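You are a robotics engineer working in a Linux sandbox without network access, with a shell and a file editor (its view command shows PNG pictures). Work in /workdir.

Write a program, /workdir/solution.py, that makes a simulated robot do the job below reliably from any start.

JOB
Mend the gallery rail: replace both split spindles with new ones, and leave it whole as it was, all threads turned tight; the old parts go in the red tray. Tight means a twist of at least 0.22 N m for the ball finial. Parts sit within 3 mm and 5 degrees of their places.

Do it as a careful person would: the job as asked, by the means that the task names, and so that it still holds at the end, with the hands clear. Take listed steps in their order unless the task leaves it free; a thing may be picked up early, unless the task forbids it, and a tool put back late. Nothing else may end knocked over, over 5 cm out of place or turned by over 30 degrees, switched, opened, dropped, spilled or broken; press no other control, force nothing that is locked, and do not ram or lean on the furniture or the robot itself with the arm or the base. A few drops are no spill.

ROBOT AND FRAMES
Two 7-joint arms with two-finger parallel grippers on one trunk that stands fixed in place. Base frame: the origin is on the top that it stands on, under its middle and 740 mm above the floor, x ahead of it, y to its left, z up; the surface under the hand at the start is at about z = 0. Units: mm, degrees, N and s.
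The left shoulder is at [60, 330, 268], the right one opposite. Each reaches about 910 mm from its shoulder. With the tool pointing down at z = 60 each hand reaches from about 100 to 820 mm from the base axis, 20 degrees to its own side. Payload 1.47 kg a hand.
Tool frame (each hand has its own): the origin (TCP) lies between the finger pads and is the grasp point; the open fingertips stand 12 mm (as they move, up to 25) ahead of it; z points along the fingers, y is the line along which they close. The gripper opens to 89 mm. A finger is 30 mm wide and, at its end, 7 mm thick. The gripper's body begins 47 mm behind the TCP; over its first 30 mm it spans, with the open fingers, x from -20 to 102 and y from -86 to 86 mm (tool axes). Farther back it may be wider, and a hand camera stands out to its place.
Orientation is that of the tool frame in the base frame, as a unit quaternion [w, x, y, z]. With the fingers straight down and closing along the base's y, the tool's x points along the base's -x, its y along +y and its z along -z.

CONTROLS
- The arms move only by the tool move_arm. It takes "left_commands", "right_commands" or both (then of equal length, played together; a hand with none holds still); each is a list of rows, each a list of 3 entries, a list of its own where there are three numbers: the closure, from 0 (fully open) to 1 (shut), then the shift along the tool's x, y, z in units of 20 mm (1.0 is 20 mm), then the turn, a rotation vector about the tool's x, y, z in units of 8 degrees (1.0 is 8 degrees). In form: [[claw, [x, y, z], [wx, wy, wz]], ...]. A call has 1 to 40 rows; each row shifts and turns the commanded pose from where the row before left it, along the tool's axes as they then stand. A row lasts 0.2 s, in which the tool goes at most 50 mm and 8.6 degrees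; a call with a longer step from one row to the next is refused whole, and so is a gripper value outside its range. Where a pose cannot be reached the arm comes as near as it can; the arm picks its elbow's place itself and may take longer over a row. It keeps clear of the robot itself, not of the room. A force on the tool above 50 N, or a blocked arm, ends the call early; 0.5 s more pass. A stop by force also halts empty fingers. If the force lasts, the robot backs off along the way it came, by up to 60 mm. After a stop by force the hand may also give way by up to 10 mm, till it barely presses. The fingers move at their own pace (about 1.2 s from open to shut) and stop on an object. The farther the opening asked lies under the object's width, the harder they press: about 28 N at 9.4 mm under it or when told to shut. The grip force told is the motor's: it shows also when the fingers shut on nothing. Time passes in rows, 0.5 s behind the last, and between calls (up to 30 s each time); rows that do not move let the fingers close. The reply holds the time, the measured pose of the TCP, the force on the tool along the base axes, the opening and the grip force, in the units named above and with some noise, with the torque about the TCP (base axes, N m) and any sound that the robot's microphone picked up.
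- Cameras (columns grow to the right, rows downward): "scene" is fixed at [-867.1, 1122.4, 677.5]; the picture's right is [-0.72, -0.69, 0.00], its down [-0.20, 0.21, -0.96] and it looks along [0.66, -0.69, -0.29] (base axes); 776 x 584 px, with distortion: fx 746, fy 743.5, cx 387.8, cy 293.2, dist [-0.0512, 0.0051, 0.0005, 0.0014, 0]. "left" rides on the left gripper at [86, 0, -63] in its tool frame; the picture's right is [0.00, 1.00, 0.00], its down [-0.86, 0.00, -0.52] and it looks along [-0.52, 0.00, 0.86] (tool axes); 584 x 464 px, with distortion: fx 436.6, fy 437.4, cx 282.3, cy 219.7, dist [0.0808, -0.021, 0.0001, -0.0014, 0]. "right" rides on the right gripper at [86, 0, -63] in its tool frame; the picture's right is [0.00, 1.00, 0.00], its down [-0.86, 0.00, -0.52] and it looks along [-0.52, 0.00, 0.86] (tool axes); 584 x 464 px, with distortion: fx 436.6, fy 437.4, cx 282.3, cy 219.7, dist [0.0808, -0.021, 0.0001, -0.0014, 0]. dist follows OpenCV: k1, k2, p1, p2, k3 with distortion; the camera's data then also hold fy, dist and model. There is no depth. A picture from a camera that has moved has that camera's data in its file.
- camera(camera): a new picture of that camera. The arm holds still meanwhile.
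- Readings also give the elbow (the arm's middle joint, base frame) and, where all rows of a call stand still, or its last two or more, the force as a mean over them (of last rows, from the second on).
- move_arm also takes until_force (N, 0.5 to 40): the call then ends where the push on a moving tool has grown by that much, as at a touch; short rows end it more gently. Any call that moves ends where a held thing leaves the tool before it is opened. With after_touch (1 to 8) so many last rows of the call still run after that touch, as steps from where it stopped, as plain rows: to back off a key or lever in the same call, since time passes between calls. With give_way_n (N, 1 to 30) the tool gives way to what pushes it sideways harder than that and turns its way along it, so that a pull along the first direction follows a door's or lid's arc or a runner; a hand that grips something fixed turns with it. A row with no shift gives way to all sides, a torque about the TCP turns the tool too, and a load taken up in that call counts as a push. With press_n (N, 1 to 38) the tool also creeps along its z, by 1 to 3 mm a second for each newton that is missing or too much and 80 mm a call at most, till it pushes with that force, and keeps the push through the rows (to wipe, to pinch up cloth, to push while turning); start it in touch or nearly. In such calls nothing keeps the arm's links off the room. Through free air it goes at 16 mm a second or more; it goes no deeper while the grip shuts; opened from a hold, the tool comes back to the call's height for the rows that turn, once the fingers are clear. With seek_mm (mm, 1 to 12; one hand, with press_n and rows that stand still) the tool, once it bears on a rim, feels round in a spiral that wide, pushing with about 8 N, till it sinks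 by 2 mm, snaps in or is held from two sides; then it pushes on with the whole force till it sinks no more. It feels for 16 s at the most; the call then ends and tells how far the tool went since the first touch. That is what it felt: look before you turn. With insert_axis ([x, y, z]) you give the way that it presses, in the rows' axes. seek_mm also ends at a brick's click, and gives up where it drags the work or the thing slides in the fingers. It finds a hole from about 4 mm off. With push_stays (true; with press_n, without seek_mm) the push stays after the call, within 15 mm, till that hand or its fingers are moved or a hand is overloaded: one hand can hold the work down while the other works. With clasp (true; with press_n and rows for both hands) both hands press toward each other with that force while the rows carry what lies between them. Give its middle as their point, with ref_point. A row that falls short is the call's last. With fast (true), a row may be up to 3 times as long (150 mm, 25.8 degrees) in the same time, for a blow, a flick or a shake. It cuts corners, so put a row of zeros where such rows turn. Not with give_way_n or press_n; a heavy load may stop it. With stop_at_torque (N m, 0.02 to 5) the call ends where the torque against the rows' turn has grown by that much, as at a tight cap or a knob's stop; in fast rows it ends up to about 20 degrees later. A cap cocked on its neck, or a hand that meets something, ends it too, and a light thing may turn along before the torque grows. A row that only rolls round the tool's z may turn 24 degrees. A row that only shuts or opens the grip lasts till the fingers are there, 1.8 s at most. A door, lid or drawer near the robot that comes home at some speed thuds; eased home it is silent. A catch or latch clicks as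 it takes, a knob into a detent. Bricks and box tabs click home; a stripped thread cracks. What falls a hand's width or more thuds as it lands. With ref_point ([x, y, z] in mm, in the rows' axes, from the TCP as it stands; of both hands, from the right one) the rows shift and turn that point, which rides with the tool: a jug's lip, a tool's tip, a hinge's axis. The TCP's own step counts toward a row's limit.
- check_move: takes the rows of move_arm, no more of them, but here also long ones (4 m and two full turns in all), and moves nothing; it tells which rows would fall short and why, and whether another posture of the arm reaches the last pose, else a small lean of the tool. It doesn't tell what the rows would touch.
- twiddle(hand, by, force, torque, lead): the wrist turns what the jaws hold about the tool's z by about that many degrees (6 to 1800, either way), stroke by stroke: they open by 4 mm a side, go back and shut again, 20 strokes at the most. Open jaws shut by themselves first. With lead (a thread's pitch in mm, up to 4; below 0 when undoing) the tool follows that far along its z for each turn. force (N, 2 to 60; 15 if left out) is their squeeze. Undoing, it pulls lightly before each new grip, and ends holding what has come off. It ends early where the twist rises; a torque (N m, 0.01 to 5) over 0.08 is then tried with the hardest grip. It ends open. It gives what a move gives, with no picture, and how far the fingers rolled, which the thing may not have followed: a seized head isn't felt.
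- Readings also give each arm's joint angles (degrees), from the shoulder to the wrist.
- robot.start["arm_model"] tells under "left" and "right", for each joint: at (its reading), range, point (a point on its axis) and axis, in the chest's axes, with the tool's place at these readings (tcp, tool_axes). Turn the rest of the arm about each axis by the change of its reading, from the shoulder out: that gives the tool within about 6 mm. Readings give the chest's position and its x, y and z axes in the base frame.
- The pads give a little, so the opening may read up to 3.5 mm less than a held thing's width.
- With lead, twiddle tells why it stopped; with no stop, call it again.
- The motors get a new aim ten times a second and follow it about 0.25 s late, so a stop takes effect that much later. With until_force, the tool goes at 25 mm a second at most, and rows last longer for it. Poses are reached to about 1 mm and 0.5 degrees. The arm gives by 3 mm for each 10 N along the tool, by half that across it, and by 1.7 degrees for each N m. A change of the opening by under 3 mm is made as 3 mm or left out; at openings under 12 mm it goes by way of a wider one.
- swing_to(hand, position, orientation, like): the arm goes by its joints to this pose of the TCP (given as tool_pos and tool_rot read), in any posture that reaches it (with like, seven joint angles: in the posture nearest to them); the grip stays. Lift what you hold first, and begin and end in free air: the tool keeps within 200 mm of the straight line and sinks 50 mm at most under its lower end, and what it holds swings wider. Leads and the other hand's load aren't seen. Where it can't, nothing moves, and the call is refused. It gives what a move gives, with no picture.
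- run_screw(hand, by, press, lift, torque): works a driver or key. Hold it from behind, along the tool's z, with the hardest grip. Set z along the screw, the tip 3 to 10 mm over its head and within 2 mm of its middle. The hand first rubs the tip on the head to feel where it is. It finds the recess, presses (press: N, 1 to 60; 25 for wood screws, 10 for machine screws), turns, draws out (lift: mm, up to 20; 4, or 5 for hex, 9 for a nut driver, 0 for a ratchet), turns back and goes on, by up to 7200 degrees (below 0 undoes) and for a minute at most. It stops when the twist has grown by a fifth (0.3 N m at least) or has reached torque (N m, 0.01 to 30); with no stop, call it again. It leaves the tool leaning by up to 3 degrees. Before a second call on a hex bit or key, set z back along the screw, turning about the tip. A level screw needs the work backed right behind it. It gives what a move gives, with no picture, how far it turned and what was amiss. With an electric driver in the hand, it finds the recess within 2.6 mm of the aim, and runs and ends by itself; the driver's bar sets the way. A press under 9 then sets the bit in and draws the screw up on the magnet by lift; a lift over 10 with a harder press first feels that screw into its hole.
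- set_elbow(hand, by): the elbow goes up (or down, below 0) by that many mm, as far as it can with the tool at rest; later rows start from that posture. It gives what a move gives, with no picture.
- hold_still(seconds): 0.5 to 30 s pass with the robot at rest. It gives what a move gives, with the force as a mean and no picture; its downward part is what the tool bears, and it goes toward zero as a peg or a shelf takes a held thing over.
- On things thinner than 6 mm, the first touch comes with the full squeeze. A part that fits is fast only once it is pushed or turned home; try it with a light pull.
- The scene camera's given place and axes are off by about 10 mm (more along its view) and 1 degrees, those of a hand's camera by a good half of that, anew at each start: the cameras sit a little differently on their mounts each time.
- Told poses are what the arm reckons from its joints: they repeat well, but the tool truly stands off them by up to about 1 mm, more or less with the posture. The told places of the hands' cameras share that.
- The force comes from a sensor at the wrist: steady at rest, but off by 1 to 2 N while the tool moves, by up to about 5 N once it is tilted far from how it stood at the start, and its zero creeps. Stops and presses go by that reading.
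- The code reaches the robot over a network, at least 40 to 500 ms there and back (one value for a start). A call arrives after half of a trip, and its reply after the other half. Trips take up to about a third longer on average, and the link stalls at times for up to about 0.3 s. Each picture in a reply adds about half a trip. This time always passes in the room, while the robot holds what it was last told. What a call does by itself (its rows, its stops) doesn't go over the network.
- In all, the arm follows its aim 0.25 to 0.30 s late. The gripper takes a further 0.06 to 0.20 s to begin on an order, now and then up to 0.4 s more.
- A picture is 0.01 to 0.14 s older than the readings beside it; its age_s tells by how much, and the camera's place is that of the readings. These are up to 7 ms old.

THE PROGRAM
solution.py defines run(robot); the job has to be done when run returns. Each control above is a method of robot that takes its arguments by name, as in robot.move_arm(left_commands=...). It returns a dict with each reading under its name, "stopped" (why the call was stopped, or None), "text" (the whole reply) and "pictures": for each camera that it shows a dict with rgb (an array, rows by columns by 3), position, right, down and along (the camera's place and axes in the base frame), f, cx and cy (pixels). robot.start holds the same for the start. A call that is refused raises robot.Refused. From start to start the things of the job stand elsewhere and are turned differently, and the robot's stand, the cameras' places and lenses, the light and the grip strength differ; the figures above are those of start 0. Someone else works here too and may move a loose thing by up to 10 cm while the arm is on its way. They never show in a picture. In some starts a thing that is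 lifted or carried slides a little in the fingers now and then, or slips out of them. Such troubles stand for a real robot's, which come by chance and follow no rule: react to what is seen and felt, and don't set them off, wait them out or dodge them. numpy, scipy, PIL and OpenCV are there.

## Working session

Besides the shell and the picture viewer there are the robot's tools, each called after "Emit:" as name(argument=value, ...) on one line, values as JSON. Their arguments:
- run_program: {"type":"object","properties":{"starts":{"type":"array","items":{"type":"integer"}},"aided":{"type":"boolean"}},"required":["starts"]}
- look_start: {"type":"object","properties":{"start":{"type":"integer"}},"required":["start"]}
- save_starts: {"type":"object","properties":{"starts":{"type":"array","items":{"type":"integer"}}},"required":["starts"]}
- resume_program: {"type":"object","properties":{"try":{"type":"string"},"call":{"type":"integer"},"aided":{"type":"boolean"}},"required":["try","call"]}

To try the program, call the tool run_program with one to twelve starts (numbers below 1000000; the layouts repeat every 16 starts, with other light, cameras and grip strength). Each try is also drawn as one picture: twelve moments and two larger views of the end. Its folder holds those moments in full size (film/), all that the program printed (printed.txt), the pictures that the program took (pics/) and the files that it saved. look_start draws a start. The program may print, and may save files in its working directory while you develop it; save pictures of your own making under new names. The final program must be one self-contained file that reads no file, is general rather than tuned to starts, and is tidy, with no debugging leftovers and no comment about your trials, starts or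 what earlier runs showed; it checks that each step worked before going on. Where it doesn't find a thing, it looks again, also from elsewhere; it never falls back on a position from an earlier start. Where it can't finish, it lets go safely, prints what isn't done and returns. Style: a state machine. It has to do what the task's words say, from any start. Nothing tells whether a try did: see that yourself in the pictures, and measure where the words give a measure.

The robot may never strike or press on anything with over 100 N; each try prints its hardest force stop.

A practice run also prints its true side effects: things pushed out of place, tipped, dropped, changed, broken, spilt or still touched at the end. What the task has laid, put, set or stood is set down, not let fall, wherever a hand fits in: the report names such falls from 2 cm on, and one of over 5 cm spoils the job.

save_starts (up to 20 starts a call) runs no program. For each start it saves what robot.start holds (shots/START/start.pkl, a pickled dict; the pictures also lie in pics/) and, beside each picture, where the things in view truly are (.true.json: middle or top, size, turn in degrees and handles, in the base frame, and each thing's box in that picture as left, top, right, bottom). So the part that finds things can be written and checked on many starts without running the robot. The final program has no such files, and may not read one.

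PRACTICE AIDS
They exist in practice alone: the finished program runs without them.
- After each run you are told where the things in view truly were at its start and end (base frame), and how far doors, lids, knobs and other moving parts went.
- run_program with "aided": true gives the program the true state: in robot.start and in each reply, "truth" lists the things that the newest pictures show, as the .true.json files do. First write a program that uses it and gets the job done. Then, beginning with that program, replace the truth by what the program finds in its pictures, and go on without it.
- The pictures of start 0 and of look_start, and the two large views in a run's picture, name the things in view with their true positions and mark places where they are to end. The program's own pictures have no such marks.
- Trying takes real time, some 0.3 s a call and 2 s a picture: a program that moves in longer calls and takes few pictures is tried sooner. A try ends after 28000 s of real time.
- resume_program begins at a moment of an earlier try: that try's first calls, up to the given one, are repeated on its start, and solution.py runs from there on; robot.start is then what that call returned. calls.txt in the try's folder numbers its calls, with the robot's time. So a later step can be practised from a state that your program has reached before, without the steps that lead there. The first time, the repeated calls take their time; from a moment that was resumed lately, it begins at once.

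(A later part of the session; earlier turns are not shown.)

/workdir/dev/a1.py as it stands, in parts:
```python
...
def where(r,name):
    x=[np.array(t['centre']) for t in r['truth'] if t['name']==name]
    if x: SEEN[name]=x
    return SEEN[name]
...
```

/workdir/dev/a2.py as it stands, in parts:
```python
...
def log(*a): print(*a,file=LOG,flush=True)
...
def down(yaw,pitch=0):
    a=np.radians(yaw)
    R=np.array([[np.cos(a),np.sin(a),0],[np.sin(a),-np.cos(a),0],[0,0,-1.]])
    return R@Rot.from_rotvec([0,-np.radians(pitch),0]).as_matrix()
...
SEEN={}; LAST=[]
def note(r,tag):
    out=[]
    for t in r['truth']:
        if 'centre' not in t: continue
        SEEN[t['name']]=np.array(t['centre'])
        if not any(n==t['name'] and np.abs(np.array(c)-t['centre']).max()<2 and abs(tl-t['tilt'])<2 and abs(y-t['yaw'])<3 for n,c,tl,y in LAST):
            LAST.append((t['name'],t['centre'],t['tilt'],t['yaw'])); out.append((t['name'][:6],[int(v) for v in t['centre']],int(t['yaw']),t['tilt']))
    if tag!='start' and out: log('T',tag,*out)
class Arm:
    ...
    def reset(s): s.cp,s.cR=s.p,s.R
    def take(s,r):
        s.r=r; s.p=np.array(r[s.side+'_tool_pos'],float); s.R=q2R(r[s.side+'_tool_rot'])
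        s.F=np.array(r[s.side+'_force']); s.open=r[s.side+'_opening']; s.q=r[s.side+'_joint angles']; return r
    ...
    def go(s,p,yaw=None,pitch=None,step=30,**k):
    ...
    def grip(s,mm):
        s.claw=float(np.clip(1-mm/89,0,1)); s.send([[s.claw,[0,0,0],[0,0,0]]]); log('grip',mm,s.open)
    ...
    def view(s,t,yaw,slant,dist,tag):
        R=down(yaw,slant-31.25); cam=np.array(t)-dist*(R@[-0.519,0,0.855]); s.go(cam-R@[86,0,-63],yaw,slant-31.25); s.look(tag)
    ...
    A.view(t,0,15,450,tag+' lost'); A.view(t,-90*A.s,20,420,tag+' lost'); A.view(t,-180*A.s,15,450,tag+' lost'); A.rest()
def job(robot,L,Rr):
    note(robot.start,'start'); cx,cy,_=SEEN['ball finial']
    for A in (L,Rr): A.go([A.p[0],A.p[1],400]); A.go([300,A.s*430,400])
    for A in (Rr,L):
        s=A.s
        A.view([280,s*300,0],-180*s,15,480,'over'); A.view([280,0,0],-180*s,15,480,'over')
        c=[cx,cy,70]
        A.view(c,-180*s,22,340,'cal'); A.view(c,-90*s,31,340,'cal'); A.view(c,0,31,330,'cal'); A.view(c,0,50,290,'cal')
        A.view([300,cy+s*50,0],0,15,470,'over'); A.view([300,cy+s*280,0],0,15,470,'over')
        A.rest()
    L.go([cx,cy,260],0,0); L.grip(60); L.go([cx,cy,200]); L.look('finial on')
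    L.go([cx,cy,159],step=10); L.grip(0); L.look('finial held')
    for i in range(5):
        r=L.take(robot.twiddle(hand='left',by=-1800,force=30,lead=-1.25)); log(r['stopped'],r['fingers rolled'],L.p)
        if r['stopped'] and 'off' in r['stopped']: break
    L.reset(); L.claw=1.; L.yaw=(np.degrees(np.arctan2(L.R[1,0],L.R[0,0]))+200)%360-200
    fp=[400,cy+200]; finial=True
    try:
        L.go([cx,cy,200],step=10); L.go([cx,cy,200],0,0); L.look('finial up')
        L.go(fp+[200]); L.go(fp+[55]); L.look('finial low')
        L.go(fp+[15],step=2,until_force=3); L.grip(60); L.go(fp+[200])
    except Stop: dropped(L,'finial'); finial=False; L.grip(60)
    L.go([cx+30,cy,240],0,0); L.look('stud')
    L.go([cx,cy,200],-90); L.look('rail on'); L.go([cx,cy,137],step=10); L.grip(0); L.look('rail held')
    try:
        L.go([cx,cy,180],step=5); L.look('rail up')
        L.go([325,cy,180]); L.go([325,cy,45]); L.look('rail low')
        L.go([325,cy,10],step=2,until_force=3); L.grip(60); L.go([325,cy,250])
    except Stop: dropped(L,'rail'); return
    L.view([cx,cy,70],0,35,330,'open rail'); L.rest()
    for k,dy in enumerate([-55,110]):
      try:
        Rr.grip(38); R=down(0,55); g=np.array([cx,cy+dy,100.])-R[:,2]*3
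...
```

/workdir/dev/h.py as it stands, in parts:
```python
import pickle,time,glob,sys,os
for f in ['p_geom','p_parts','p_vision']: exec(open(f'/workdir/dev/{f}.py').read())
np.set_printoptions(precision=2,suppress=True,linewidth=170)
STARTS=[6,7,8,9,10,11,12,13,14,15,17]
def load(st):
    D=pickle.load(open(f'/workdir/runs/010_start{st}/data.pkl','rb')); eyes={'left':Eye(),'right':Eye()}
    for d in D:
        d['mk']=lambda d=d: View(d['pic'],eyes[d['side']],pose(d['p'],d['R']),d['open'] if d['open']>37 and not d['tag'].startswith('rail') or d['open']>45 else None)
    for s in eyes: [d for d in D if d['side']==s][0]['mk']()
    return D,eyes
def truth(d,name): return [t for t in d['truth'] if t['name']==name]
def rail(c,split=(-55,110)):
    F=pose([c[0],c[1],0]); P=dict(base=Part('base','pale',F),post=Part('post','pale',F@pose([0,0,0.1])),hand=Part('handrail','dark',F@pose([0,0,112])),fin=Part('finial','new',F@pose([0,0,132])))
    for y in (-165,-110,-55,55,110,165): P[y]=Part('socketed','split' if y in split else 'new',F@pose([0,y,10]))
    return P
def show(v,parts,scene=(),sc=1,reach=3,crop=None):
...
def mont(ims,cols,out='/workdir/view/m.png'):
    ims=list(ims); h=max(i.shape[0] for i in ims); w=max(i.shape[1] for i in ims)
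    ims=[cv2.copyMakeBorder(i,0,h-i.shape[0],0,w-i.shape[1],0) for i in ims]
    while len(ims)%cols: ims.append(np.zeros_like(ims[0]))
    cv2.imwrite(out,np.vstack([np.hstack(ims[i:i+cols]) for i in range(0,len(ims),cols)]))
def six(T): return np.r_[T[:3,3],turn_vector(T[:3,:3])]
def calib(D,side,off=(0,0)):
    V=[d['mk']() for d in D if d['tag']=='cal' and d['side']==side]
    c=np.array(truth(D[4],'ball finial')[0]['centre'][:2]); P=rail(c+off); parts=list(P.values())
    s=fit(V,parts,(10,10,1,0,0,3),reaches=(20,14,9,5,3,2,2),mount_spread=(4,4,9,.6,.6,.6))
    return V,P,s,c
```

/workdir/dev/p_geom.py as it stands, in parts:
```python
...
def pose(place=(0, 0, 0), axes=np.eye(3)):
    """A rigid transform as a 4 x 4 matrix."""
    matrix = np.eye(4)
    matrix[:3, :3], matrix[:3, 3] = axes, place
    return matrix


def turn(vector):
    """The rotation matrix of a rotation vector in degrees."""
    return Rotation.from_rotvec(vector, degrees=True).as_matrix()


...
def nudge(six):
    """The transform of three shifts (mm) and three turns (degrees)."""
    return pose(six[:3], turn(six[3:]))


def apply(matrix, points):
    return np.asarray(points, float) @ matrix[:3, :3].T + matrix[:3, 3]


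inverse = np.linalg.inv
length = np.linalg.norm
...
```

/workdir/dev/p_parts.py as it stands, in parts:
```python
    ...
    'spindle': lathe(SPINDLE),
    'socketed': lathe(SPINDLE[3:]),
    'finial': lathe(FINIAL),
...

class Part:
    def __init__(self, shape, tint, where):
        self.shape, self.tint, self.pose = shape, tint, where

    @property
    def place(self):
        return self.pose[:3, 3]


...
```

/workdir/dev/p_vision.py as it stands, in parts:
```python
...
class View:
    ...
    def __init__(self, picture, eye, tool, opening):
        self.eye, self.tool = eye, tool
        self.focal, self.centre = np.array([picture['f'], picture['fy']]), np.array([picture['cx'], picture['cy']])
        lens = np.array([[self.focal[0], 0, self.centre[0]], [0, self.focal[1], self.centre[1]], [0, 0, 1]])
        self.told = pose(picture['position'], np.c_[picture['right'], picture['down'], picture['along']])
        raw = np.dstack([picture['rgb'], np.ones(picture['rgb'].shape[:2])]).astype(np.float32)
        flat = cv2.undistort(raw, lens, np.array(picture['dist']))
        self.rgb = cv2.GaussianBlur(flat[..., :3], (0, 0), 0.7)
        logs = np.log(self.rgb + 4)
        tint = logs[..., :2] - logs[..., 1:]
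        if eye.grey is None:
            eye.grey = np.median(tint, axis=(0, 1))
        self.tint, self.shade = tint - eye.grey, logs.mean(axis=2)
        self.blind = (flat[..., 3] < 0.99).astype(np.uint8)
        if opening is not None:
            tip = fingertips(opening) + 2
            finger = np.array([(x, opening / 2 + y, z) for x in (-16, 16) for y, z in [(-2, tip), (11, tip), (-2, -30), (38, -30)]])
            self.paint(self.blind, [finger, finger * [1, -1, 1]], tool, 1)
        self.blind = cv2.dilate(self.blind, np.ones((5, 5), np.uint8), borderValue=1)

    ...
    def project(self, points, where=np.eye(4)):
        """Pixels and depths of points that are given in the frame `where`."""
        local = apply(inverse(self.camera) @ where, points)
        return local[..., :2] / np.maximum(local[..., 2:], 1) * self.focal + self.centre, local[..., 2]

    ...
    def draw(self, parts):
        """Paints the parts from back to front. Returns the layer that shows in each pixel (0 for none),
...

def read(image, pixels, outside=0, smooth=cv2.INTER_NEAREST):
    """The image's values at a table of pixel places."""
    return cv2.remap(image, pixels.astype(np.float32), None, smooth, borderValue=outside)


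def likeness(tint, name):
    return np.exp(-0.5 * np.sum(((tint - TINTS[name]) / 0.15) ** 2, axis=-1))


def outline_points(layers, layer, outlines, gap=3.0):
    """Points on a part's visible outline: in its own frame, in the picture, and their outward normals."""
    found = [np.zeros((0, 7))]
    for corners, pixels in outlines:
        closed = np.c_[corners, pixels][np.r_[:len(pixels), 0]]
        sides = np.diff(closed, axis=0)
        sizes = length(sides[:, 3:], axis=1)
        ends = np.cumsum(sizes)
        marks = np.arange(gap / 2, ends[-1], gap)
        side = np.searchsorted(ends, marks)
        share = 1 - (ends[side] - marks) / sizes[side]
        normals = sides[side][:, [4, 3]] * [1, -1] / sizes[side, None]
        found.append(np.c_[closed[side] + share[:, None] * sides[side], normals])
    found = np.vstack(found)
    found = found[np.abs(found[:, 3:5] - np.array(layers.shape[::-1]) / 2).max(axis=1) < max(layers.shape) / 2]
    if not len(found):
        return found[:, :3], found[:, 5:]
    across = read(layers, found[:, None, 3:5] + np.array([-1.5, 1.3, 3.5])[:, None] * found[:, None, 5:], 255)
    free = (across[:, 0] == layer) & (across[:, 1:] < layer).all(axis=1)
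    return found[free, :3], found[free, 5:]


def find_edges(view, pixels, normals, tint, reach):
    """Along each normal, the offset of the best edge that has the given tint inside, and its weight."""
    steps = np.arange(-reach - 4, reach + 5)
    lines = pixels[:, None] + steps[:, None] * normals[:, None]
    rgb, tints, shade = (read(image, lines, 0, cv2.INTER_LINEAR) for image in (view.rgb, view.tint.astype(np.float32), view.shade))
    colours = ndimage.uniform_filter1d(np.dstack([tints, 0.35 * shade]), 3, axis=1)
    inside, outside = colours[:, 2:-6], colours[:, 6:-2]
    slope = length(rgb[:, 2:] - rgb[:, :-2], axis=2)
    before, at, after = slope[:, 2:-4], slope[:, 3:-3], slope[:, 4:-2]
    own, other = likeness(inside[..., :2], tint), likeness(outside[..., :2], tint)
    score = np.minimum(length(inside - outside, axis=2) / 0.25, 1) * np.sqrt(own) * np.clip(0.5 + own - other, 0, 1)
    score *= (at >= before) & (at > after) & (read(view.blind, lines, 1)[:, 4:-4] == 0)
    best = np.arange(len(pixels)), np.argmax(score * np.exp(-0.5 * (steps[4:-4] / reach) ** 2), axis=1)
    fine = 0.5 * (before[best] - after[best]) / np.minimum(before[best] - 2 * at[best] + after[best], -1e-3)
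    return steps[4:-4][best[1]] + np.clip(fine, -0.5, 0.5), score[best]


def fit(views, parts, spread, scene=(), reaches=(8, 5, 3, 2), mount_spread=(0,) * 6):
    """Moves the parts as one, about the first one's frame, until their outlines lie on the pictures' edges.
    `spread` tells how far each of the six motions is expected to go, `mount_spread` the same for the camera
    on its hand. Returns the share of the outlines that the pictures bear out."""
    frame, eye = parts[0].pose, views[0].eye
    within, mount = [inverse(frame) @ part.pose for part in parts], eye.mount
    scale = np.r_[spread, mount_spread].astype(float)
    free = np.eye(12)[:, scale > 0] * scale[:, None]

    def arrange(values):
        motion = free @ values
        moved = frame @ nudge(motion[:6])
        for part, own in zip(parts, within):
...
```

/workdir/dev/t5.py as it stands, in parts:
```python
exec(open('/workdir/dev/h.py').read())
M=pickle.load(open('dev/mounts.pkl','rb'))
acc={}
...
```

View /workdir/view/m.png

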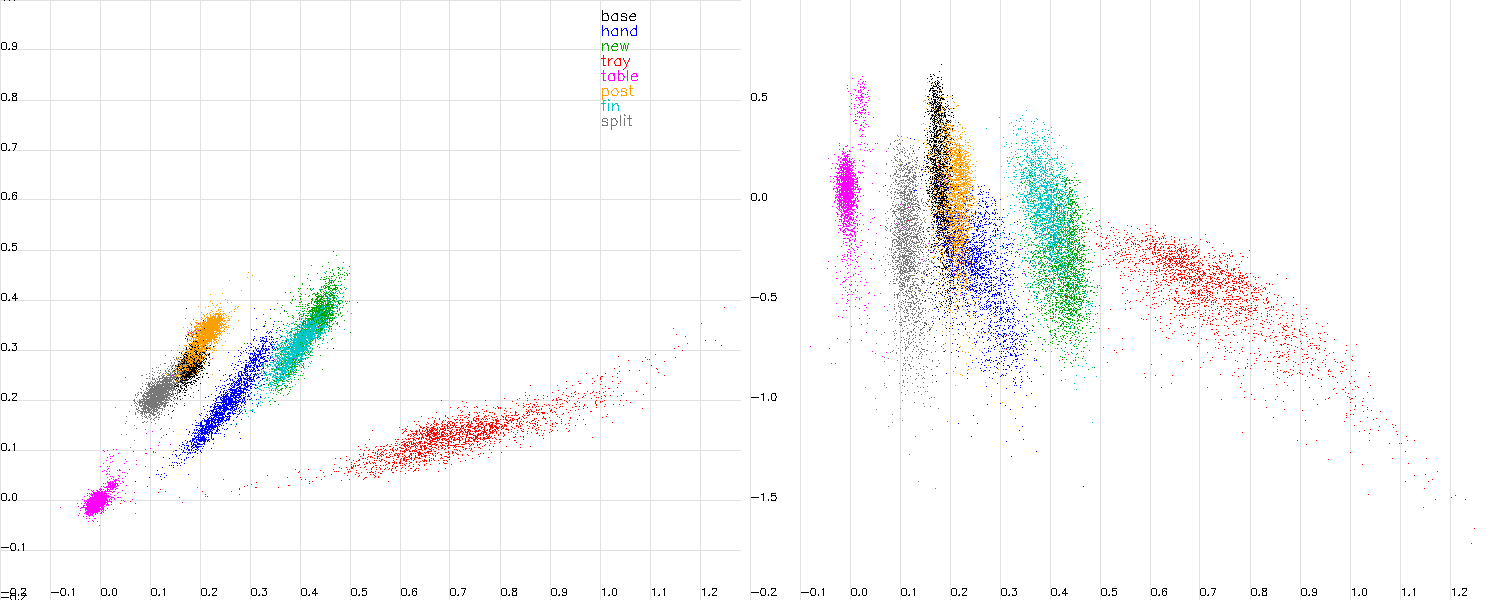

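```bash
cd /workdir && python - <<'E'
s=open('dev/p_parts.py').read()
a=s.index("TINTS =");b=s.index("\n\nclass Part")
s=s[:a]+'''# A tint is log(red / green), log(green / blue) against the grey table; each runs from its sheen to its full colour.
TINTS = {'grey': [(-0.01, -0.01), (0.01, 0.01)], 'split': [(0.09, 0.18), (0.13, 0.23)], 'pale': [(0.17, 0.26), (0.23, 0.36)],
         'dark': [(0.17, 0.10), (0.32, 0.30)], 'new': [(0.36, 0.25), (0.48, 0.43)], 'red': [(0.5, 0.07), (1.2, 0.3)]}
'''+s[b:]
open('dev/p_parts.py','w').write(s)
s=open('dev/p_vision.py').read()
s=s.replace('''def likeness(tint, name):
    return np.exp(-0.5 * np.sum(((tint - TINTS[name]) / 0.15) ** 2, axis=-1))
''','''def unlikeness(tints, name):
    """How far measured tints lie from a named one."""
    first, last = np.array(TINTS[name], np.float32)
    share = np.clip((tints - first) @ (last - first) / length(last - first) ** 2, 0, 1)
    return length(tints - first - share[..., None] * (last - first), axis=-1)
''')
s=s.replace("own, other = likeness(inside[..., :2], tint), likeness(outside[..., :2], tint)","own, other = (np.exp(-(unlikeness(side[..., :2], tint) / 0.09) ** 2) for side in (inside, outside))")
s=s.replace("axis=2) / 0.25, 1)","axis=2) / 0.15, 1)")
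s=s.replace("def fit(views, parts, spread, scene=(), reaches=(8, 5, 3, 2), mount_spread=(0,) * 6):","def fit(views, parts, spread, scene=(), reaches=(8, 5, 3, 2), about=None, mount_spread=(0,) * 6):")
s=s.replace("frame, eye = parts[0].pose, views[0].eye","frame, eye = parts[0].pose if about is None else about, views[0].eye")
open('dev/p_vision.py','w').write(s)
E
cat > dev/t6.py <<'E'
exec(open('/workdir/dev/h.py').read())
M=pickle.load(open('dev/mounts.pkl','rb')); ims=[]
for st in STARTS:
    D,eyes=load(st); R={}
    for side in ('right','left'):
        V,P,s,c=calib(D,side,(5,-5)); m,r=M[st,side]; R[side]=P
        print(st,side,'%.2f'%s,six(P['base'].pose)-r,six(eyes[side].mount)-m)
    off={k:R[k]['base'].place-np.r_[c,0] for k in R}
    for d in D:
        w=d['tag'].split()
        if w[-1] not in('held','up','low','over') or len(w)<2 or w[0]=='rail' or st not in (6,7,9,10): continue
        v=d['mk'](); name={'finial':'ball finial','new':'turned spindle','split':'split spindle'}[w[0]]
        T=sorted(truth(d,name),key=lambda t:length(t['centre']-d['p']))
        if not T: continue
        t=T[0]; h=25 if w[0]=='finial' else 56.5
        if w[1]=='held':
            p=Part('finial' if w[0]=='finial' else 'socketed','split' if w[0]=='split' else 'new',pose(np.array(t['centre'])+off[d['side']]-[0,0,h])); hold=inverse(v.tool)@p.pose
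        else: p.shape=p.shape.replace('socketed','spindle')
        p.pose=v.tool@hold; s=fit([v],[p],(3,.7,3,.7,4,.7),about=v.tool,reaches=(16,10,6,3,2,2))
        print('   ',d['tag'],'%.2f'%s,'in hand',six(inverse(v.tool)@p.pose@inverse(hold)),'err',apply(p.pose,[0,0,h])-t['centre']-off[d['side']],'tilt %.1f'%np.degrees(np.arccos(p.pose[2,2])),t['tilt'])
        if st==7 and w[1] in('low','over'): ims.append(show(v,[p],sc=1.1))
mont(ims,3)
E
python dev/t6.py
```

```text
6 right 0.88 [-0.04 -0.24  0.88 -0.    0.    0.11] [-0.41  0.75 -0.39  0.02  0.08 -0.08]
6 left 0.91 [ 0.16 -0.01  1.52 -0.   -0.    0.  ] [ 0.23  1.2  -0.9   0.07 -0.05 -0.  ]
    finial held 0.78 in hand [-2.16  0.07  0.92  0.51  1.96 -0.02] err [-2.14 -0.07 -0.94] tilt 2.0 0
    finial up 0.79 in hand [-2.42 -0.1   2.54  0.74  2.88 -0.05] err [-2.09 -0.4  -1.27] tilt 3.0 1
    finial low 0.79 in hand [-2.34 -0.05  2.33  0.62  2.82 -0.01] err [-1.7   0.08 -0.87] tilt 3.1 1
    split held 0.59 in hand [ 0.86 -0.36 -2.44  0.31 -2.04 -0.39] err [1.33 0.65 0.77] tilt 2.1 0
    split up 0.60 in hand [-1.09 -0.7   0.15  0.28  0.64 -0.29] err [0.07 0.55 0.59] tilt 0.9 1
    split low 0.56 in hand [-3.21 -0.56  2.16 -0.16  2.89  0.31] err [ 2.64 -0.65 -2.34] tilt 78.1 75
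    split held 0.62 in hand [ 0.37 -0.12 -1.59  0.32 -1.72 -0.41] err [0.51 0.43 0.68] tilt 1.8 1
    split up 0.63 in hand [-0.89  0.26 -0.92  0.34  0.38 -0.46] err [-0.1   0.21  1.66] tilt 0.7 1
    split low 0.61 in hand [-3.6   0.35  2.17 -0.01  3.01  0.03] err [ 2.71 -0.51 -2.24] tilt 78.1 75
    new held 0.85 in hand [ 0.19  0.61  0.01  0.07 -0.62 -0.02] err [-0.17 -0.57 -0.08] tilt 0.6 0
    new up 0.83 in hand [-0.34  0.59 -0.31  0.02 -0.58  0.01] err [-0.34 -0.42  0.61] tilt 0.6 0
    new low 0.87 in hand [-0.78  0.49  0.39  0.13  0.07 -0.07] err [-0.47 -0.55  0.4 ] tilt 0.3 0
    new held 0.83 in hand [ 0.04  0.14 -0.3  -0.14 -0.69  0.06] err [-0.25 -0.23  0.27] tilt 0.7 0
    new up 0.83 in hand [ 0.13  0.29 -0.27 -0.15 -0.42  0.08] err [-0.52 -0.29  0.91] tilt 0.5 0
    new low 0.81 in hand [-0.22 -0.07  0.25 -0.22 -0.21  0.06] err [-0.81 -0.55 -0.16] tilt 0.3 0
    finial held 0.73 in hand [-2.45 -0.07  0.97  0.16  2.21  0.03] err [-2.44  0.07 -0.98] tilt 2.2 0
    finial over 0.79 in hand [-2.55  0.07  1.07  0.35  2.2   0.05] err [-1.93  0.04 -0.79] tilt 2.2 0
7 right 0.92 [ 0.05 -0.04  0.28 -0.01  0.   -0.12] [ 0.91 -0.24  0.01 -0.11 -0.13  0.12]
7 left 0.93 [ 0.23 -0.08  0.94 -0.    0.    0.02] [ 0.11  0.45 -0.73 -0.   -0.01  0.01]
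    finial held 0.71 in hand [-0.13 -0.19 -0.33 -0.28  1.24  0.01] err [-0.1   0.19  0.33] tilt 1.3 0
    finial up 0.74 in hand [-1.69 -0.17  0.65  0.61  1.52  0.01] err [-1.16  0.07 -1.14] tilt 1.3 0
    finial low 0.70 in hand [-4.54 -0.22  2.79  0.3   3.32 -0.02] err [-2.77  0.91 -3.07] tilt 3.3 0
    split held 0.58 in hand [-1.88  0.1   2.37  0.14  2.85 -0.17] err [-1.37  0.04  0.11] tilt 2.9 0
    split up 0.62 in hand [-1.98  0.22  1.63  0.06  3.18 -0.08] err [-1.73 -0.64  0.62] tilt 3.2 0
    split low 0.70 in hand [-2.13  0.52  1.3  -0.05  0.04  0.01] err [ 2.21 -0.03 -1.94] tilt 75.1 75
    split held 0.62 in hand [-0.12  0.84 -0.56 -0.3   0.03  0.24] err [ 0.4  -1.06  0.41] tilt 0.4 0
    split up 0.64 in hand [-0.45  0.27 -0.24 -0.24  0.72  0.26] err [-0.39 -0.47  0.99] tilt 0.3 0
    split low 0.77 in hand [-2.91  1.67  1.95 -0.3   1.55  0.28] err [ 1.37  0.46 -2.06] tilt 76.2 75
    new held 0.88 in hand [ 0.18  0.    0.02  0.28 -0.65 -0.08] err [-0.2   0.16 -0.09] tilt 0.7 0
    new up 0.80 in hand [-0.41  0.02  0.09  0.3  -0.31 -0.12] err [0.11 0.11 0.25] tilt 0.5 0
    new low 0.83 in hand [-0.13 -0.07  0.14  0.35 -0.59 -0.18] err [-0.3   0.34 -0.  ] tilt 0.7 1
    new held 0.85 in hand [ 0.45 -0.44 -0.24  0.19 -1.04 -0.07] err [-0.07  0.55  0.06] tilt 1.1 0
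    new up 0.80 in hand [ 0.07  0.16  0.77  0.21 -0.28 -0.07] err [-0.15  0.45 -0.25] tilt 0.3 0
    new low 0.81 in hand [-0.32 -0.53  0.73  0.18 -0.24 -0.07] err [-1.12  0.08 -0.18] tilt 0.3 0
    finial held 0.68 in hand [-1.54 -0.87  1.31  0.03  2.92 -0.03] err [-1.53  0.87 -1.32] tilt 2.9 0
    finial over 0.67 in hand [ 0.07 -0.93 -0.19  0.8  -0.27 -0.  ] err [ 0.17 -0.57 -0.03] tilt 1.0 0
8 right 0.92 [-0.05 -0.2   0.7  -0.    0.    0.09] [-0.49  0.1  -0.46 -0.08  0.07 -0.07]
8 left 0.92 [ 0.17 -0.08  1.21 -0.    0.    0.03] [-0.09  0.6  -0.99 -0.    0.   -0.02]
9 right 0.91 [-0.25 -0.11 -0.02 -0.01  0.   -0.48] [ 1.67  0.57  0.49  0.07 -0.28  0.39]
9 left 0.91 [ 0.31 -0.06  2.54 -0.02  0.    0.07] [-0.05  2.45 -1.52  0.22 -0.01 -0.05]
    finial held 0.72 in hand [-0.24  0.45 -1.05  0.49  1.35 -0.01] err [-0.25 -0.45  1.03] tilt 1.4 0
    finial up 0.83 in hand [-1.05  0.4   3.39 -0.64  2.1  -0.02] err [-2.47  0.09  0.05] tilt 2.1 1
    finial low 0.81 in hand [-1.36  0.37  3.62 -0.65  2.56 -0.04] err [-2.59 -0.14 -0.38] tilt 2.5 1
    split held 0.63 in hand [-2.87  0.84  1.51 -0.13  2.64  0.02] err [-1.33 -0.88  1.37] tilt 2.6 0
    split up 0.69 in hand [-3.05  0.59  1.63 -0.27  2.46  0.23] err [-2.15 -0.47  1.47] tilt 2.3 1
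    split low 0.75 in hand [-3.41 -0.27  2.06 -0.18  3.13  0.18] err [ 2.84  0.88 -3.58] tilt 78.0 75
    split held 0.59 in hand [-1.7   0.37 -0.84 -0.18  0.98  0.21] err [ 0.3  -0.54  1.82] tilt 1.0 0
    split up 0.60 in hand [-2.21  0.92 -0.64 -0.4   1.96  0.36] err [-0.56 -0.92  2.87] tilt 2.0 0
    split low 0.84 in hand [-4.05 -0.62  1.74 -0.25  4.28  0.27] err [ 3.21  0.26 -3.29] tilt 79.2 75
    new held 0.78 in hand [-1.08  0.09  0.2   0.13 -0.18 -0.02] err [-1.18 -0.02  0.19] tilt 0.2 0
    new up 0.76 in hand [-1.43  0.13 -0.    0.1   0.12 -0.03] err [-1.24 -0.41  0.6 ] tilt 0.2 0
    new low 0.76 in hand [-1.66  0.39  0.38  0.19  0.31 -0.03] err [-0.93  0.17  0.31] tilt 0.4 0
    new held 0.78 in hand [-1.13  0.16 -0.19  0.   -0.23 -0.  ] err [-1.11 -0.16  0.56] tilt 0.2 0
    new up 0.71 in hand [-1.39  0.17  0.21  0.16 -0.05 -0.03] err [-0.7  -0.19  0.68] tilt 0.2 0
    new low 0.77 in hand [-1.95  0.72  1.15  0.18  0.87 -0.01] err [-2.11  0.6   0.08] tilt 1.0 0
    finial held 0.77 in hand [-1.76  0.33 -0.37  0.15  1.82 -0.07] err [-1.8  -0.33  0.38] tilt 1.8 0
    finial over 0.74 in hand [-1.09  0.43 -0.52  0.25  1.36 -0.07] err [-0.93 -0.42  0.11] tilt 1.7 1
10 right 0.93 [0.09 0.01 0.38 0.01 0.   0.16] [-0.39  0.11  0.07 -0.03  0.09 -0.13]
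10 left 0.94 [-0.01 -0.12  0.16  0.    0.    0.04] [ 0.01  0.44  0.13  0.11 -0.02 -0.02]
    finial held 0.76 in hand [-0.47 -0.23  0.   -0.03  1.55 -0.02] err [-0.41  0.23 -0.01] tilt 1.6 0
    finial up 0.79 in hand [-1.24 -0.41  1.52  0.88  0.05 -0.02] err [-1.05  0.75 -1.32] tilt 0.9 1
    finial low 0.73 in hand [-0.71 -0.13  1.77  0.64  0.52 -0.02] err [-0.47  0.35 -1.18] tilt 0.9 1
    split held 0.59 in hand [ 1.02 -0.59 -2.07 -0.24 -2.47  0.23] err [0.85 0.4  0.45] tilt 2.5 0
    split up 0.58 in hand [-0.28 -0.84 -1.11 -0.16 -0.2   0.13] err [1.13 0.86 0.97] tilt 0.3 0
    split low 0.55 in hand [-3.73 -0.68  3.49 -0.56  2.04  0.72] err [ 0.81  0.74 -2.36] tilt 77.3 75
    split held 0.61 in hand [ 1.74 -0.31 -2.69 -0.13 -2.77  0.18] err [1.56 0.18 0.24] tilt 2.8 0
    split up 0.61 in hand [ 0.94 -0.14 -1.3  -0.22 -0.21  0.11] err [1.67 1.05 0.59] tilt 0.8 1
    split low 0.65 in hand [-3.01  0.27  2.72 -0.36  1.91  0.28] err [ 1.34  0.56 -1.89] tilt 76.7 75
    new held 0.76 in hand [ 0.1  -0.31 -0.34  0.07 -0.69 -0.03] err [-0.18  0.35  0.3 ] tilt 0.7 0
    new up 0.76 in hand [ 0.55 -0.16 -0.48  0.08 -0.32  0.  ] err [-0.06  0.1  -0.03] tilt 0.4 0
    new low 0.85 in hand [-0.99 -0.59  0.86  0.11 -0.09 -0.02] err [-0.97  1.05 -0.06] tilt 0.5 1
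    new held 0.82 in hand [ 0.43 -0.45 -0.45  0.15 -0.91 -0.01] err [0.04 0.54 0.28] tilt 0.9 0
    new up 0.75 in hand [-0.38 -0.44 -0.66  0.33 -0.42 -0.1 ] err [-0.34  0.57  0.25] tilt 0.6 0
    new low 0.78 in hand [-0.4  -0.37  0.31  0.38  0.04 -0.08] err [-0.8   0.75 -0.06] tilt 0.2 0
    finial held 0.69 in hand [ 0.3  -0.13 -0.47  0.01  1.28  0.01] err [0.31 0.13 0.48] tilt 1.3 0
    finial over 0.77 in hand [-0.32 -0.81  0.75  0.22  2.09  0.02] err [-1.    0.91 -0.64] tilt 2.4 0
11 right 0.93 [ 0.05  0.1   0.53  0.01 -0.   -0.06] [ 0.31  0.02 -0.36 -0.08 -0.03  0.04]
11 left 0.91 [ 0.13 -0.02  0.84  0.    0.    0.02] [-0.04  0.43 -0.72  0.01  0.04 -0.02]
12 right 0.93 [ 0.05 -0.15  1.17 -0.   -0.   -0.01] [-0.02  0.62 -0.76 -0.03 -0.    0.01]
12 left 0.92 [ 0.3  -0.11  1.87  0.   -0.    0.13] [-0.31  1.14 -1.28  0.05  0.04 -0.11]
13 right 0.93 [-0.1  -0.03 -0.49 -0.   -0.   -0.03] [ 0.12 -0.13  0.61 -0.03 -0.03  0.02]
13 left 0.95 [-0.01 -0.15 -0.15  0.    0.01 -0.1 ] [ 0.3  -0.    0.22  0.   -0.03  0.08]
14 right 0.93 [ 0.   -0.09  0.48 -0.    0.   -0.2 ] [ 0.98 -0.01 -0.21 -0.07 -0.16  0.16]
14 left 0.92 [ 0.37 -0.18  3.01 -0.02  0.01 -0.37] [ 1.61  2.33 -2.22  0.12 -0.27  0.3 ]
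15 right 0.91 [-0.02 -0.06  1.02  0.   -0.01  0.16] [-0.71  1.17 -0.56  0.07  0.11 -0.14]
15 left 0.91 [ 0.11 -0.05  2.26  0.01  0.    0.37] [-1.26  1.76 -1.41  0.12  0.24 -0.3 ]
17 right 0.87 [ 0.06 -0.02  0.78  0.    0.    0.  ] [-0.18  0.64 -0.42  0.    0.03  0.01]
17 left 0.94 [-0.01  0.22  0.85  0.01  0.    0.17] [-0.81  0.61 -0.62  0.03  0.13 -0.16]
```

```bash
cd /workdir && python - <<'E'
s=open('dev/p_vision.py').read()
a=s.index("def read(");b=s.index("def unlikeness")
s=s[:a]+'''def read(image, pixels, outside=0):
    """The image's values at the nearest pixels."""
    framed = np.pad(image, 1, constant_values=outside)
    column, row = np.moveaxis(np.clip(np.rint(pixels) + 1, 0, np.array(framed.shape[::-1]) - 1).astype(int), -1, 0)
    return framed[row, column]


'''+s[b:]
s=s.replace("""    found = found[np.abs(found[:, 3:5] - np.array(layers.shape[::-1]) / 2).max(axis=1) < max(layers.shape) / 2]
    if not len(found):
        return found[:, :3], found[:, 5:]
""","")
s=s.replace("""    rgb, tints, shade = (read(image, lines, 0, cv2.INTER_LINEAR) for image in (view.rgb, view.tint.astype(np.float32), view.shade))
""","""    rgb, tints, shade = (cv2.remap(image, lines.astype(np.float32), None, cv2.INTER_LINEAR)
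                         for image in (view.rgb, view.tint, view.shade))
""")
s=s.replace("self.tint, self.shade = tint - eye.grey, logs.mean(axis=2)","self.tint, self.shade = tint - eye.grey, logs.mean(axis=2) - np.median(logs)")
open('dev/p_vision.py','w').write(s)
s=open('dev/p_geom.py').read()
s=s.replace('''inverse = np.linalg.inv''','''def heading(vector):
    return np.degrees(np.arctan2(vector[1], vector[0]))


def wrap(angle, middle=0, period=360):
    """The like angle that lies nearest to `middle`."""
    return middle + (angle - middle + period / 2) % period - period / 2


def lean(axes):
    """The angle between a frame's z and the vertical."""
    return np.degrees(np.arccos(np.clip(axes[2, 2], -1, 1)))


def axes_along(axis, first=X):
    """Axes with z along `axis` and x as near to `first` as it can be."""
    return Rotation.align_vectors([axis, first], [Z, X], [np.inf, 1])[0].as_matrix()


def grid(*ticks):
    return np.stack(np.meshgrid(*ticks, indexing='ij'), axis=-1).astype(float)


inverse = np.linalg.inv''')
open('dev/p_geom.py','w').write(s)
s=open('dev/h.py').read().replace("'p_vision']","'p_vision','p_find']").replace("(10,10,1,0,0,3)","(10,10,0,0,0,3)"); open('dev/h.py','w').write(s)
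E
cat > dev/p_find.py <<'E'


# ---------------------------------------------------------------- finding things

CELL = 2
TABLE = grid(np.arange(0, 760, CELL), np.arange(-700, 700, CELL), [0])[:, :, 0]


def cells(points):
    """Places as (column, row) in a chart of the table."""
    return (np.asarray(points)[..., :2] - TABLE[0, 0, :2])[..., ::-1] / CELL


def verdicts(view, tint, scene):
    """Per pixel: 1 where something not in the scene shows the tint, -1 where plainly nothing does, else 0."""
    layers, drawn = view.draw(scene)
    alike = [layer for part, (layer, _) in drawn.items() if part.tint == tint]
    tall = [layer for part, (layer, _) in drawn.items() if part.shape not in ('base', 'tray')]
    explained, hidden = (ndimage.binary_dilation(np.isin(layers, some + [255]), iterations=4) for some in (alike, alike + tall))
    if tint == 'grey':
        shown = (unlikeness(cv2.blur(view.tint, (5, 5)), tint) < 0.025) & (np.abs(view.shade + 0.1) < 0.4)
    else:
        shown = (unlikeness(view.tint, tint) < 0.05) & (view.shade > -1.3)
    return np.where(ndimage.binary_opening(shown, np.ones((4, 4))) & ~explained, 1, hidden - 1).astype(np.int8)


def votes(views, points, tint, scene=()):
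    """For each point, the number of pictures for and against its having the tint."""
    said = np.array([read(verdicts(view, tint, scene), view.project(points)[0]) for view in views])
    return np.sum(said > 0, axis=0), np.sum(said < 0, axis=0)


def clumps(mask, points, least):
    """The points of each connected clump of at least so many, the largest first."""
    labels = ndimage.label(mask)[0]
    sizes = np.bincount(labels.ravel())
    return [points[labels == label] for label in np.argsort(-sizes) if label and sizes[label] >= least]


def patches(views, tint, height, scene=(), least=100):
    """Where the pictures show the tint, taken to lie at the given height."""
    yes, no = votes(views, TABLE + height * Z, tint, scene)
    return clumps(ndimage.binary_closing((yes > 0) & (yes >= no), iterations=3), TABLE + height * Z, least)


def flat_pose(patch):
    """The pose on the table and the size of the rectangle round a patch, with y along its length."""
    middle, size, angle = cv2.minAreaRect(patch[:, :2].astype(np.float32))
    return pose([*middle, 0], turn(Z * wrap(angle + 90 * (size[0] > size[1]), 0, 180))), np.sort(size)


def guesses(shape, cloud):
    """Poses in which the shape might fill a cloud of points."""
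    middle = cloud.mean(axis=0)
    long = np.linalg.svd(cloud - middle, full_matrices=False)[2][0]
    if shape == 'handrail':
        reach = (cloud - middle) @ long
        middle += long * (reach.min() + reach.max()) / 2
        flat = axes_along(long, Z) @ np.c_[Y, Z, X]
        return [pose(middle, flat @ turn(Y * roll)) @ pose(-10 * Z) for roll in range(0, 360, 45)]
    if shape == 'finial':
        lying = [turn(Z * angle) @ X for angle in range(0, 360, 30)]
        return [pose(middle, axes_along(axis, [1, 2, 3])) @ pose(-24 * Z) for axis in [Z] + lying]
    return [pose(middle, axes_along(axis, [1, 2, 3])) @ pose(-middle_z * Z) for axis in (long, -long) for middle_z in (50, 60)]


def locate(views, shape, tint, near, scene):
    """Carves out what has the tint round a place, and fits the shape to it. Returns the parts found."""
    half, step = (230, 4) if shape == 'handrail' else (110, 3)
    space = grid(np.arange(-half, half, step) + near[0], np.arange(-half, half, step) + near[1], np.arange(1, 190, step))
    yes, no = votes(views, space, tint, scene)
    found = []
    for cloud in clumps((yes >= 2) & (no == 0), space, 6000 / step ** 3)[:3]:
        tried = [Part(shape, tint, where) for where in guesses(shape, cloud)]
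        support = [fit(views, [part], (8, 8, 8, 12, 12, 12), [*scene, *found], (14, 10, 7, 5, 3, 2, 2)) for part in tried]
        if max(support) > 0.6:
            found.append(tried[np.argmax(support)])
    return found
E
cat > dev/t7.py <<'E'
exec(open('/workdir/dev/h.py').read())
M=pickle.load(open('dev/mounts.pkl','rb')); ims=[]
for st in STARTS:
    D,eyes=load(st); t=time.time()
    V=[d['mk']() for d in D if d['tag']=='over']; V0=V[2:4]+V[6:8]
    out=[]
    for tint,h in (('dark',125),('red',38)):
        T,size=flat_pose(patches(V0,tint,h)[0]); out+=[six(T)[[0,1,5]],size]
    for side in eyes: eyes[side].mount=nudge(M[st,side][0])
    P=rail(M[st,'left'][1][:2]); tray=Part('tray','red',T); s=fit(V0,[tray],(8,8,0,0,0,4),P.values()); scene=[*P.values(),tray]
    pp=patches(V0,'new',50,scene,30); 
    print(st,*out,'%.2f'%s,six(tray.pose)[[0,1,5]],[(p.mean(0).round(),len(p)) for p in pp],'%.1f'%(time.time()-t))
    t=time.time(); F=locate([V[4],V[6],V[7]],'spindle','new',pp[0].mean(0),scene); print('    ',[(apply(p.pose,[0,0,56.5]),round(lean(p.pose),1)) for p in F],'%.1f'%(time.time()-t))
    if len(ims)<8:
        yes,no=votes(V0,TABLE,'grey',scene+F); py,pn=votes(V0,TABLE+15*Z,'pale',scene+F)
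        im=np.zeros(yes.shape+(3,),np.uint8); im[yes>0]=(0,150,0); im[(yes==0)&(no>0)]=(0,0,255); im[(py>0)&(py>=pn)]=(0,200,200); ims.append(im[::-1,::-1].copy())
mont(ims,2)
E
python dev/t7.py
```

```text
6 [189.  76.   0.] [ 82. 376.] [ 269. -237.  -90.] [142. 198.] 0.50 [ 274.2  -244.36  -90.  ] [(array([234., 346.,  50.]), 383), (array([235., 401.,  50.]), 340), (array([148.,  29.,  50.]), 67), (array([160.,  56.,  50.]), 30)] 0.6
     [(array([241.79, 346.61,  64.07]), np.float64(0.3)), (array([241.71, 402.58,  64.  ]), np.float64(0.3))] 1.3
7 [200.  77.   0.] [ 80. 382.] [ 280.38 -229.52   88.67] [146.61 188.14] 0.33 [ 274.44 -231.39   89.87] [(array([235., 345.,  50.]), 361), (array([234., 403.,  50.]), 309), (array([ 465., -146.,   50.]), 68), (array([ 493., -196.,   50.]), 35)] 0.6
     [(array([242.04, 347.28,  63.48]), np.float64(0.2)), (array([241.83, 403.25,  63.44]), np.float64(0.2))] 1.3
8 [205.86  26.87   0.95] [ 53.89 386.67] [ 275. -283.  -90.] [150. 194.] 0.34 [ 274.59 -283.31  -90.04] [(array([235., 352.,  50.]), 334), (array([236., 294.,  50.]), 328), (array([ 489., -185.,   50.]), 52)] 0.6
     [(array([241.49, 297.23,  63.59]), np.float64(0.3)), (array([241.45, 353.27,  63.36]), np.float64(0.3))] 1.3
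9 [202.36  73.39   1.26] [ 73.21 392.08] [ 279. -235.  -90.] [146. 186.] 0.52 [ 272.92 -243.96  -89.92] [(array([234., 375.,  50.]), 745)] 0.6
     [(array([240.57, 348.71,  63.67]), np.float64(0.5)), (array([240.17, 404.78,  62.73]), np.float64(0.6))] 1.4
10 [203.  75.   0.] [ 58. 382.] [ 273. -243.  -90.] [146. 198.] 0.45 [ 274.3  -245.6   -89.89] [(array([234., 348.,  50.]), 423), (array([235., 402.,  50.]), 320)] 0.6
     [(array([241.84, 346.51,  63.11]), np.float64(0.1)), (array([241.65, 402.56,  62.62]), np.float64(0.1))] 1.3
11 [206.  73.   0.] [ 72. 378.] [ 281. -234.  -90.] [144. 186.] 0.33 [ 275.25 -233.97  -89.85] [(array([235., 345.,  50.]), 344), (array([235., 401.,  50.]), 331)] 0.6
     [(array([241.63, 402.42,  63.71]), np.float64(0.2)), (array([241.68, 346.45,  63.77]), np.float64(0.3))] 1.4
12 [198.25  72.64   0.8 ] [ 72.97 378.19] [ 280. -234.  -90.] [144. 192.] 0.35 [ 274.05 -232.2   -90.02] [(array([235., 344.,  50.]), 357), (array([234., 401.,  50.]), 335)] 0.6
     [(array([241.46, 346.22,  64.14]), np.float64(0.1)), (array([241.33, 402.17,  63.93]), np.float64(0.3))] 1.4
13 [212.  76.   0.] [ 64. 392.] [ 277. -236.  -90.] [152. 190.] 0.51 [ 272.91 -243.25  -90.09] [(array([235., 373.,  50.]), 801)] 0.6
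     [(array([243.6 , 346.75,  63.85]), np.float64(0.1)), (array([243.69, 402.69,  63.63]), np.float64(0.2))] 1.4
14 [213.38  78.96   0.9 ] [ 55.79 382.65] [ 283. -230.  -90.] [148. 190.] 0.34 [ 273.16 -234.09  -89.9 ] [(array([235., 374.,  50.]), 706)] 0.6
     [(array([241.49, 348.35,  63.82]), np.float64(0.6)), (array([241.38, 404.16,  63.45]), np.float64(0.5))] 1.4
15 [197.  74.   0.] [ 82. 384.] [ 274. -232.  -90.] [144. 188.] 0.34 [ 272.19 -233.66  -90.  ] [(array([234., 372.,  50.]), 790), (array([153.,  26.,  50.]), 42)] 0.6
     [(array([241.47, 346.21,  62.5 ]), np.float64(0.1)), (array([241.28, 402.35,  62.27]), np.float64(0.1))] 1.4
17 [202.64 -28.54   1.88] [ 72.94 381.04] [ 281. -334.  -90.] [144. 190.] 0.35 [ 274.19 -333.95  -89.83] [(array([235., 301.,  50.]), 339), (array([236., 243.,  50.]), 339)] 0.6
     [(array([241.28, 302.87,  63.25]), np.float64(0.3)), (array([241.27, 246.78,  62.76]), np.float64(0.5))] 1.3
```

View /workdir/view/m.png

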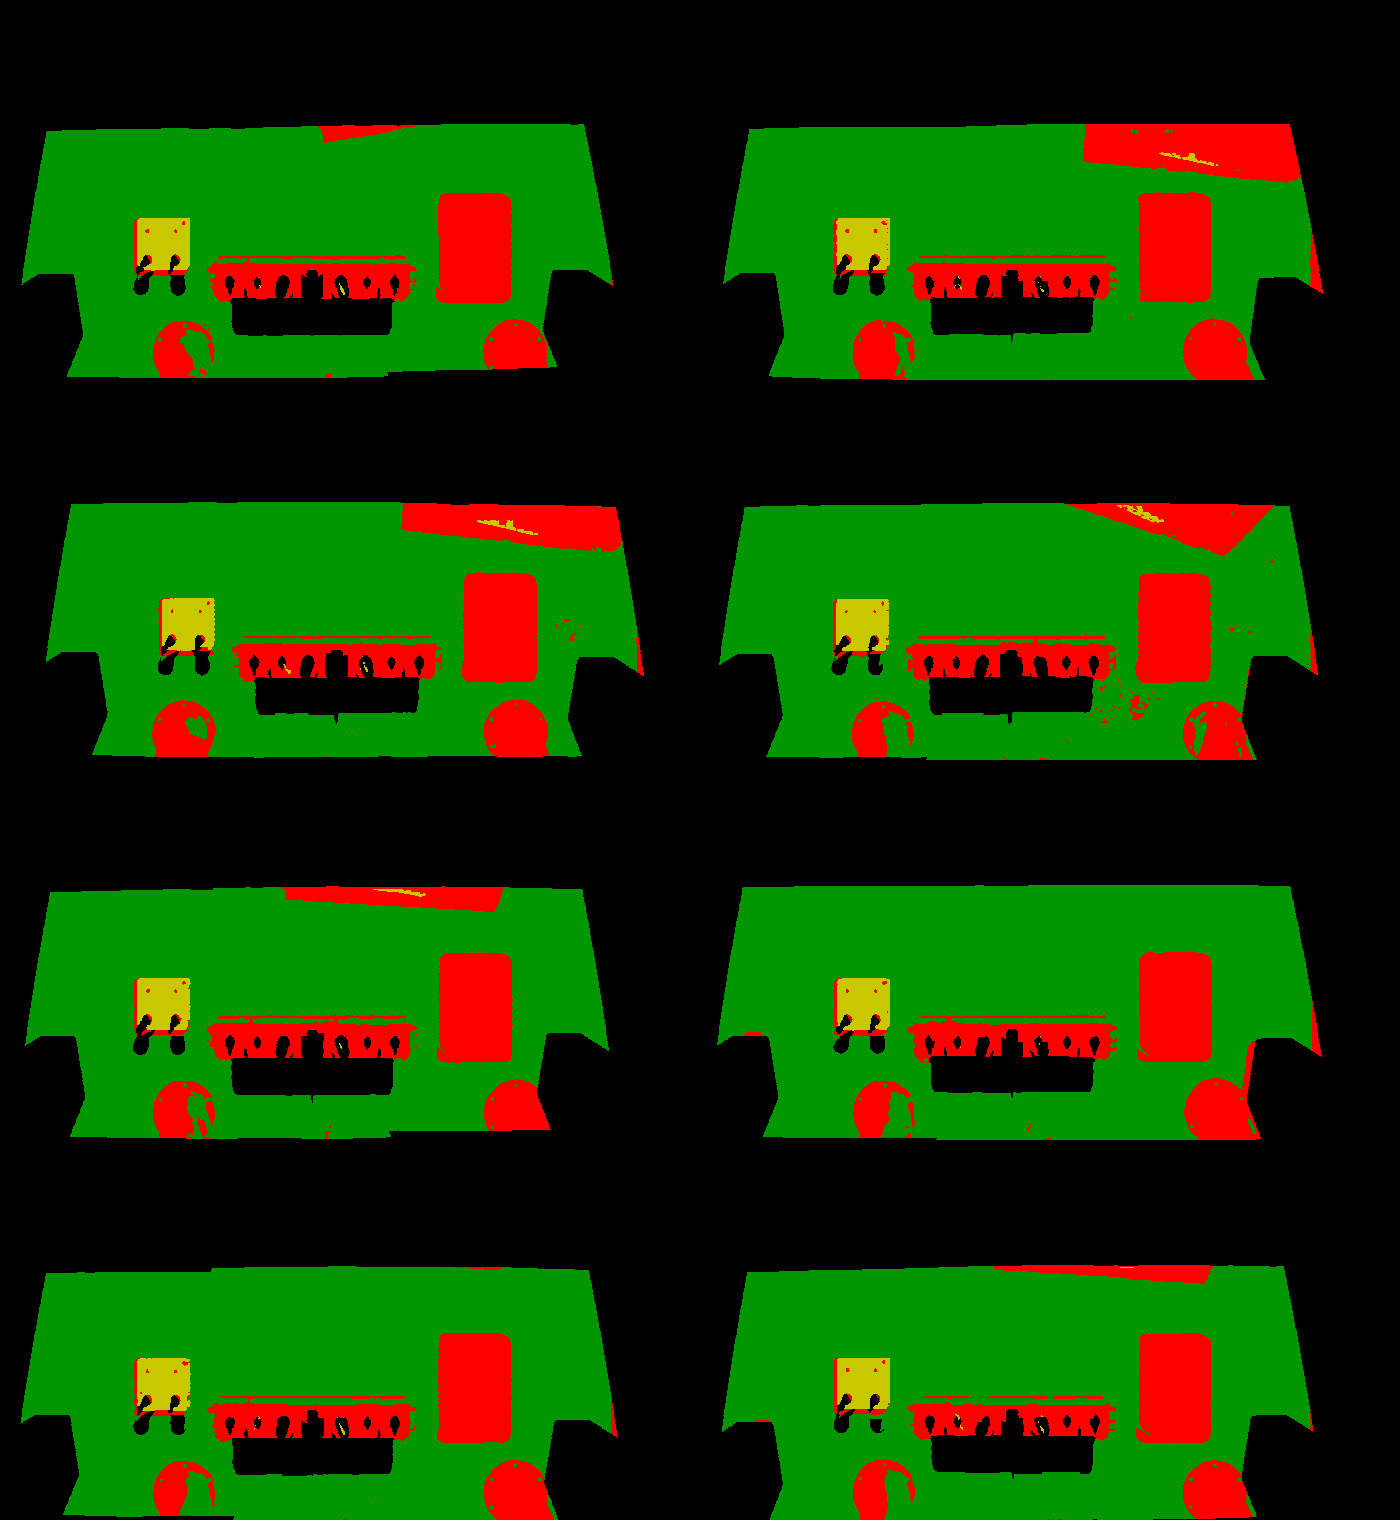

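```bash
cd /workdir
python - <<'E'
s=open('/workdir/dev/a2.py').read()
s=s[:s.index('def job(')]+'''
def job(robot,L,Rr):
    note(robot.start,'start'); cx,cy,_=SEEN['ball finial']
    def brief(r): return {k:v for k,v in r.items() if k not in('truth','pictures','text') and not k.startswith('right') and 'chest' not in k}
    for A in (L,Rr):
        A.go([A.p[0],A.p[1],400]); q=Rot.from_matrix(down(0)).as_quat()
        r=A.take(robot.swing_to(hand=A.side,position=[300,A.s*430,400],orientation=[q[3],*q[:3]],like=[A.s*20,-38,0,122,0,95,A.s*15])); A.reset(); A.yaw=0; log('swing',r['t'],A.p,A.q,r['stopped'])
    for rows in ([[0,[0,0,5],[0,0,0]]],[[0,[0,0,5],[0,0,0]],[0,[50,0,0],[0,0,0]]],[[0,[0,0,0],[0,0,20]],[0,[0,0,0],[0,0,10]]]):
        r=robot.check_move(left_commands=rows); log('CHECK',{k:v for k,v in r.items() if k not in('truth','pictures')})
    L.go([cx,cy,260],0,0); L.grip(60); L.go([cx,cy,159],step=10); L.grip(0)
    for i in range(5):
        r=L.take(robot.twiddle(hand='left',by=-1800,force=30,lead=-1.25)); log(r['stopped'],r['fingers rolled'],L.p)
        if r['stopped'] and 'off' in r['stopped']: break
    L.reset(); L.claw=1.; L.yaw=(np.degrees(np.arctan2(L.R[1,0],L.R[0,0]))+200)%360-200
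    L.go([cx,cy,200],step=10); L.go([cx,cy,200],0,0)
    for dx,dy in [(0,0),(1.5,0),(0,-1.5),(3,0),(-2,3)]:
        log('--- offset',dx,dy); L.go([cx+dx,cy+dy,176]); L.go([cx+dx,cy+dy,155],step=1,until_force=2)
        r=L.take(robot.move_arm(left_commands=[[1,[0,0,0],[0,0,0]]]*3,press_n=6,seek_mm=5)); L.reset(); log('SEEK',brief(r),[l for l in r['text'].split('\\n') if ':' not in l or 'seek' in l or 'touch' in l][:4]); note(r,'seek')
        L.go([L.p[0],L.p[1],185],step=3)
    L.go([cx,cy,176],90); L.go([cx,cy,155],step=1,until_force=2)
    for k in range(3):
        r=L.take(robot.move_arm(left_commands=[[1,[0,0,0],[0,0,1.25]]]*9,press_n=4)); L.reset(); L.yaw-=90; log('TURN',brief(r)); note(r,'turn')
        z=L.p[2]; L.go([L.p[0],L.p[1],z+6],step=1,until_force=7); L.go([L.p[0],L.p[1],z-3],step=1,until_force=4)
'''
open('/workdir/solution.py','w').write(s)
E
```

```text
(no output)
```

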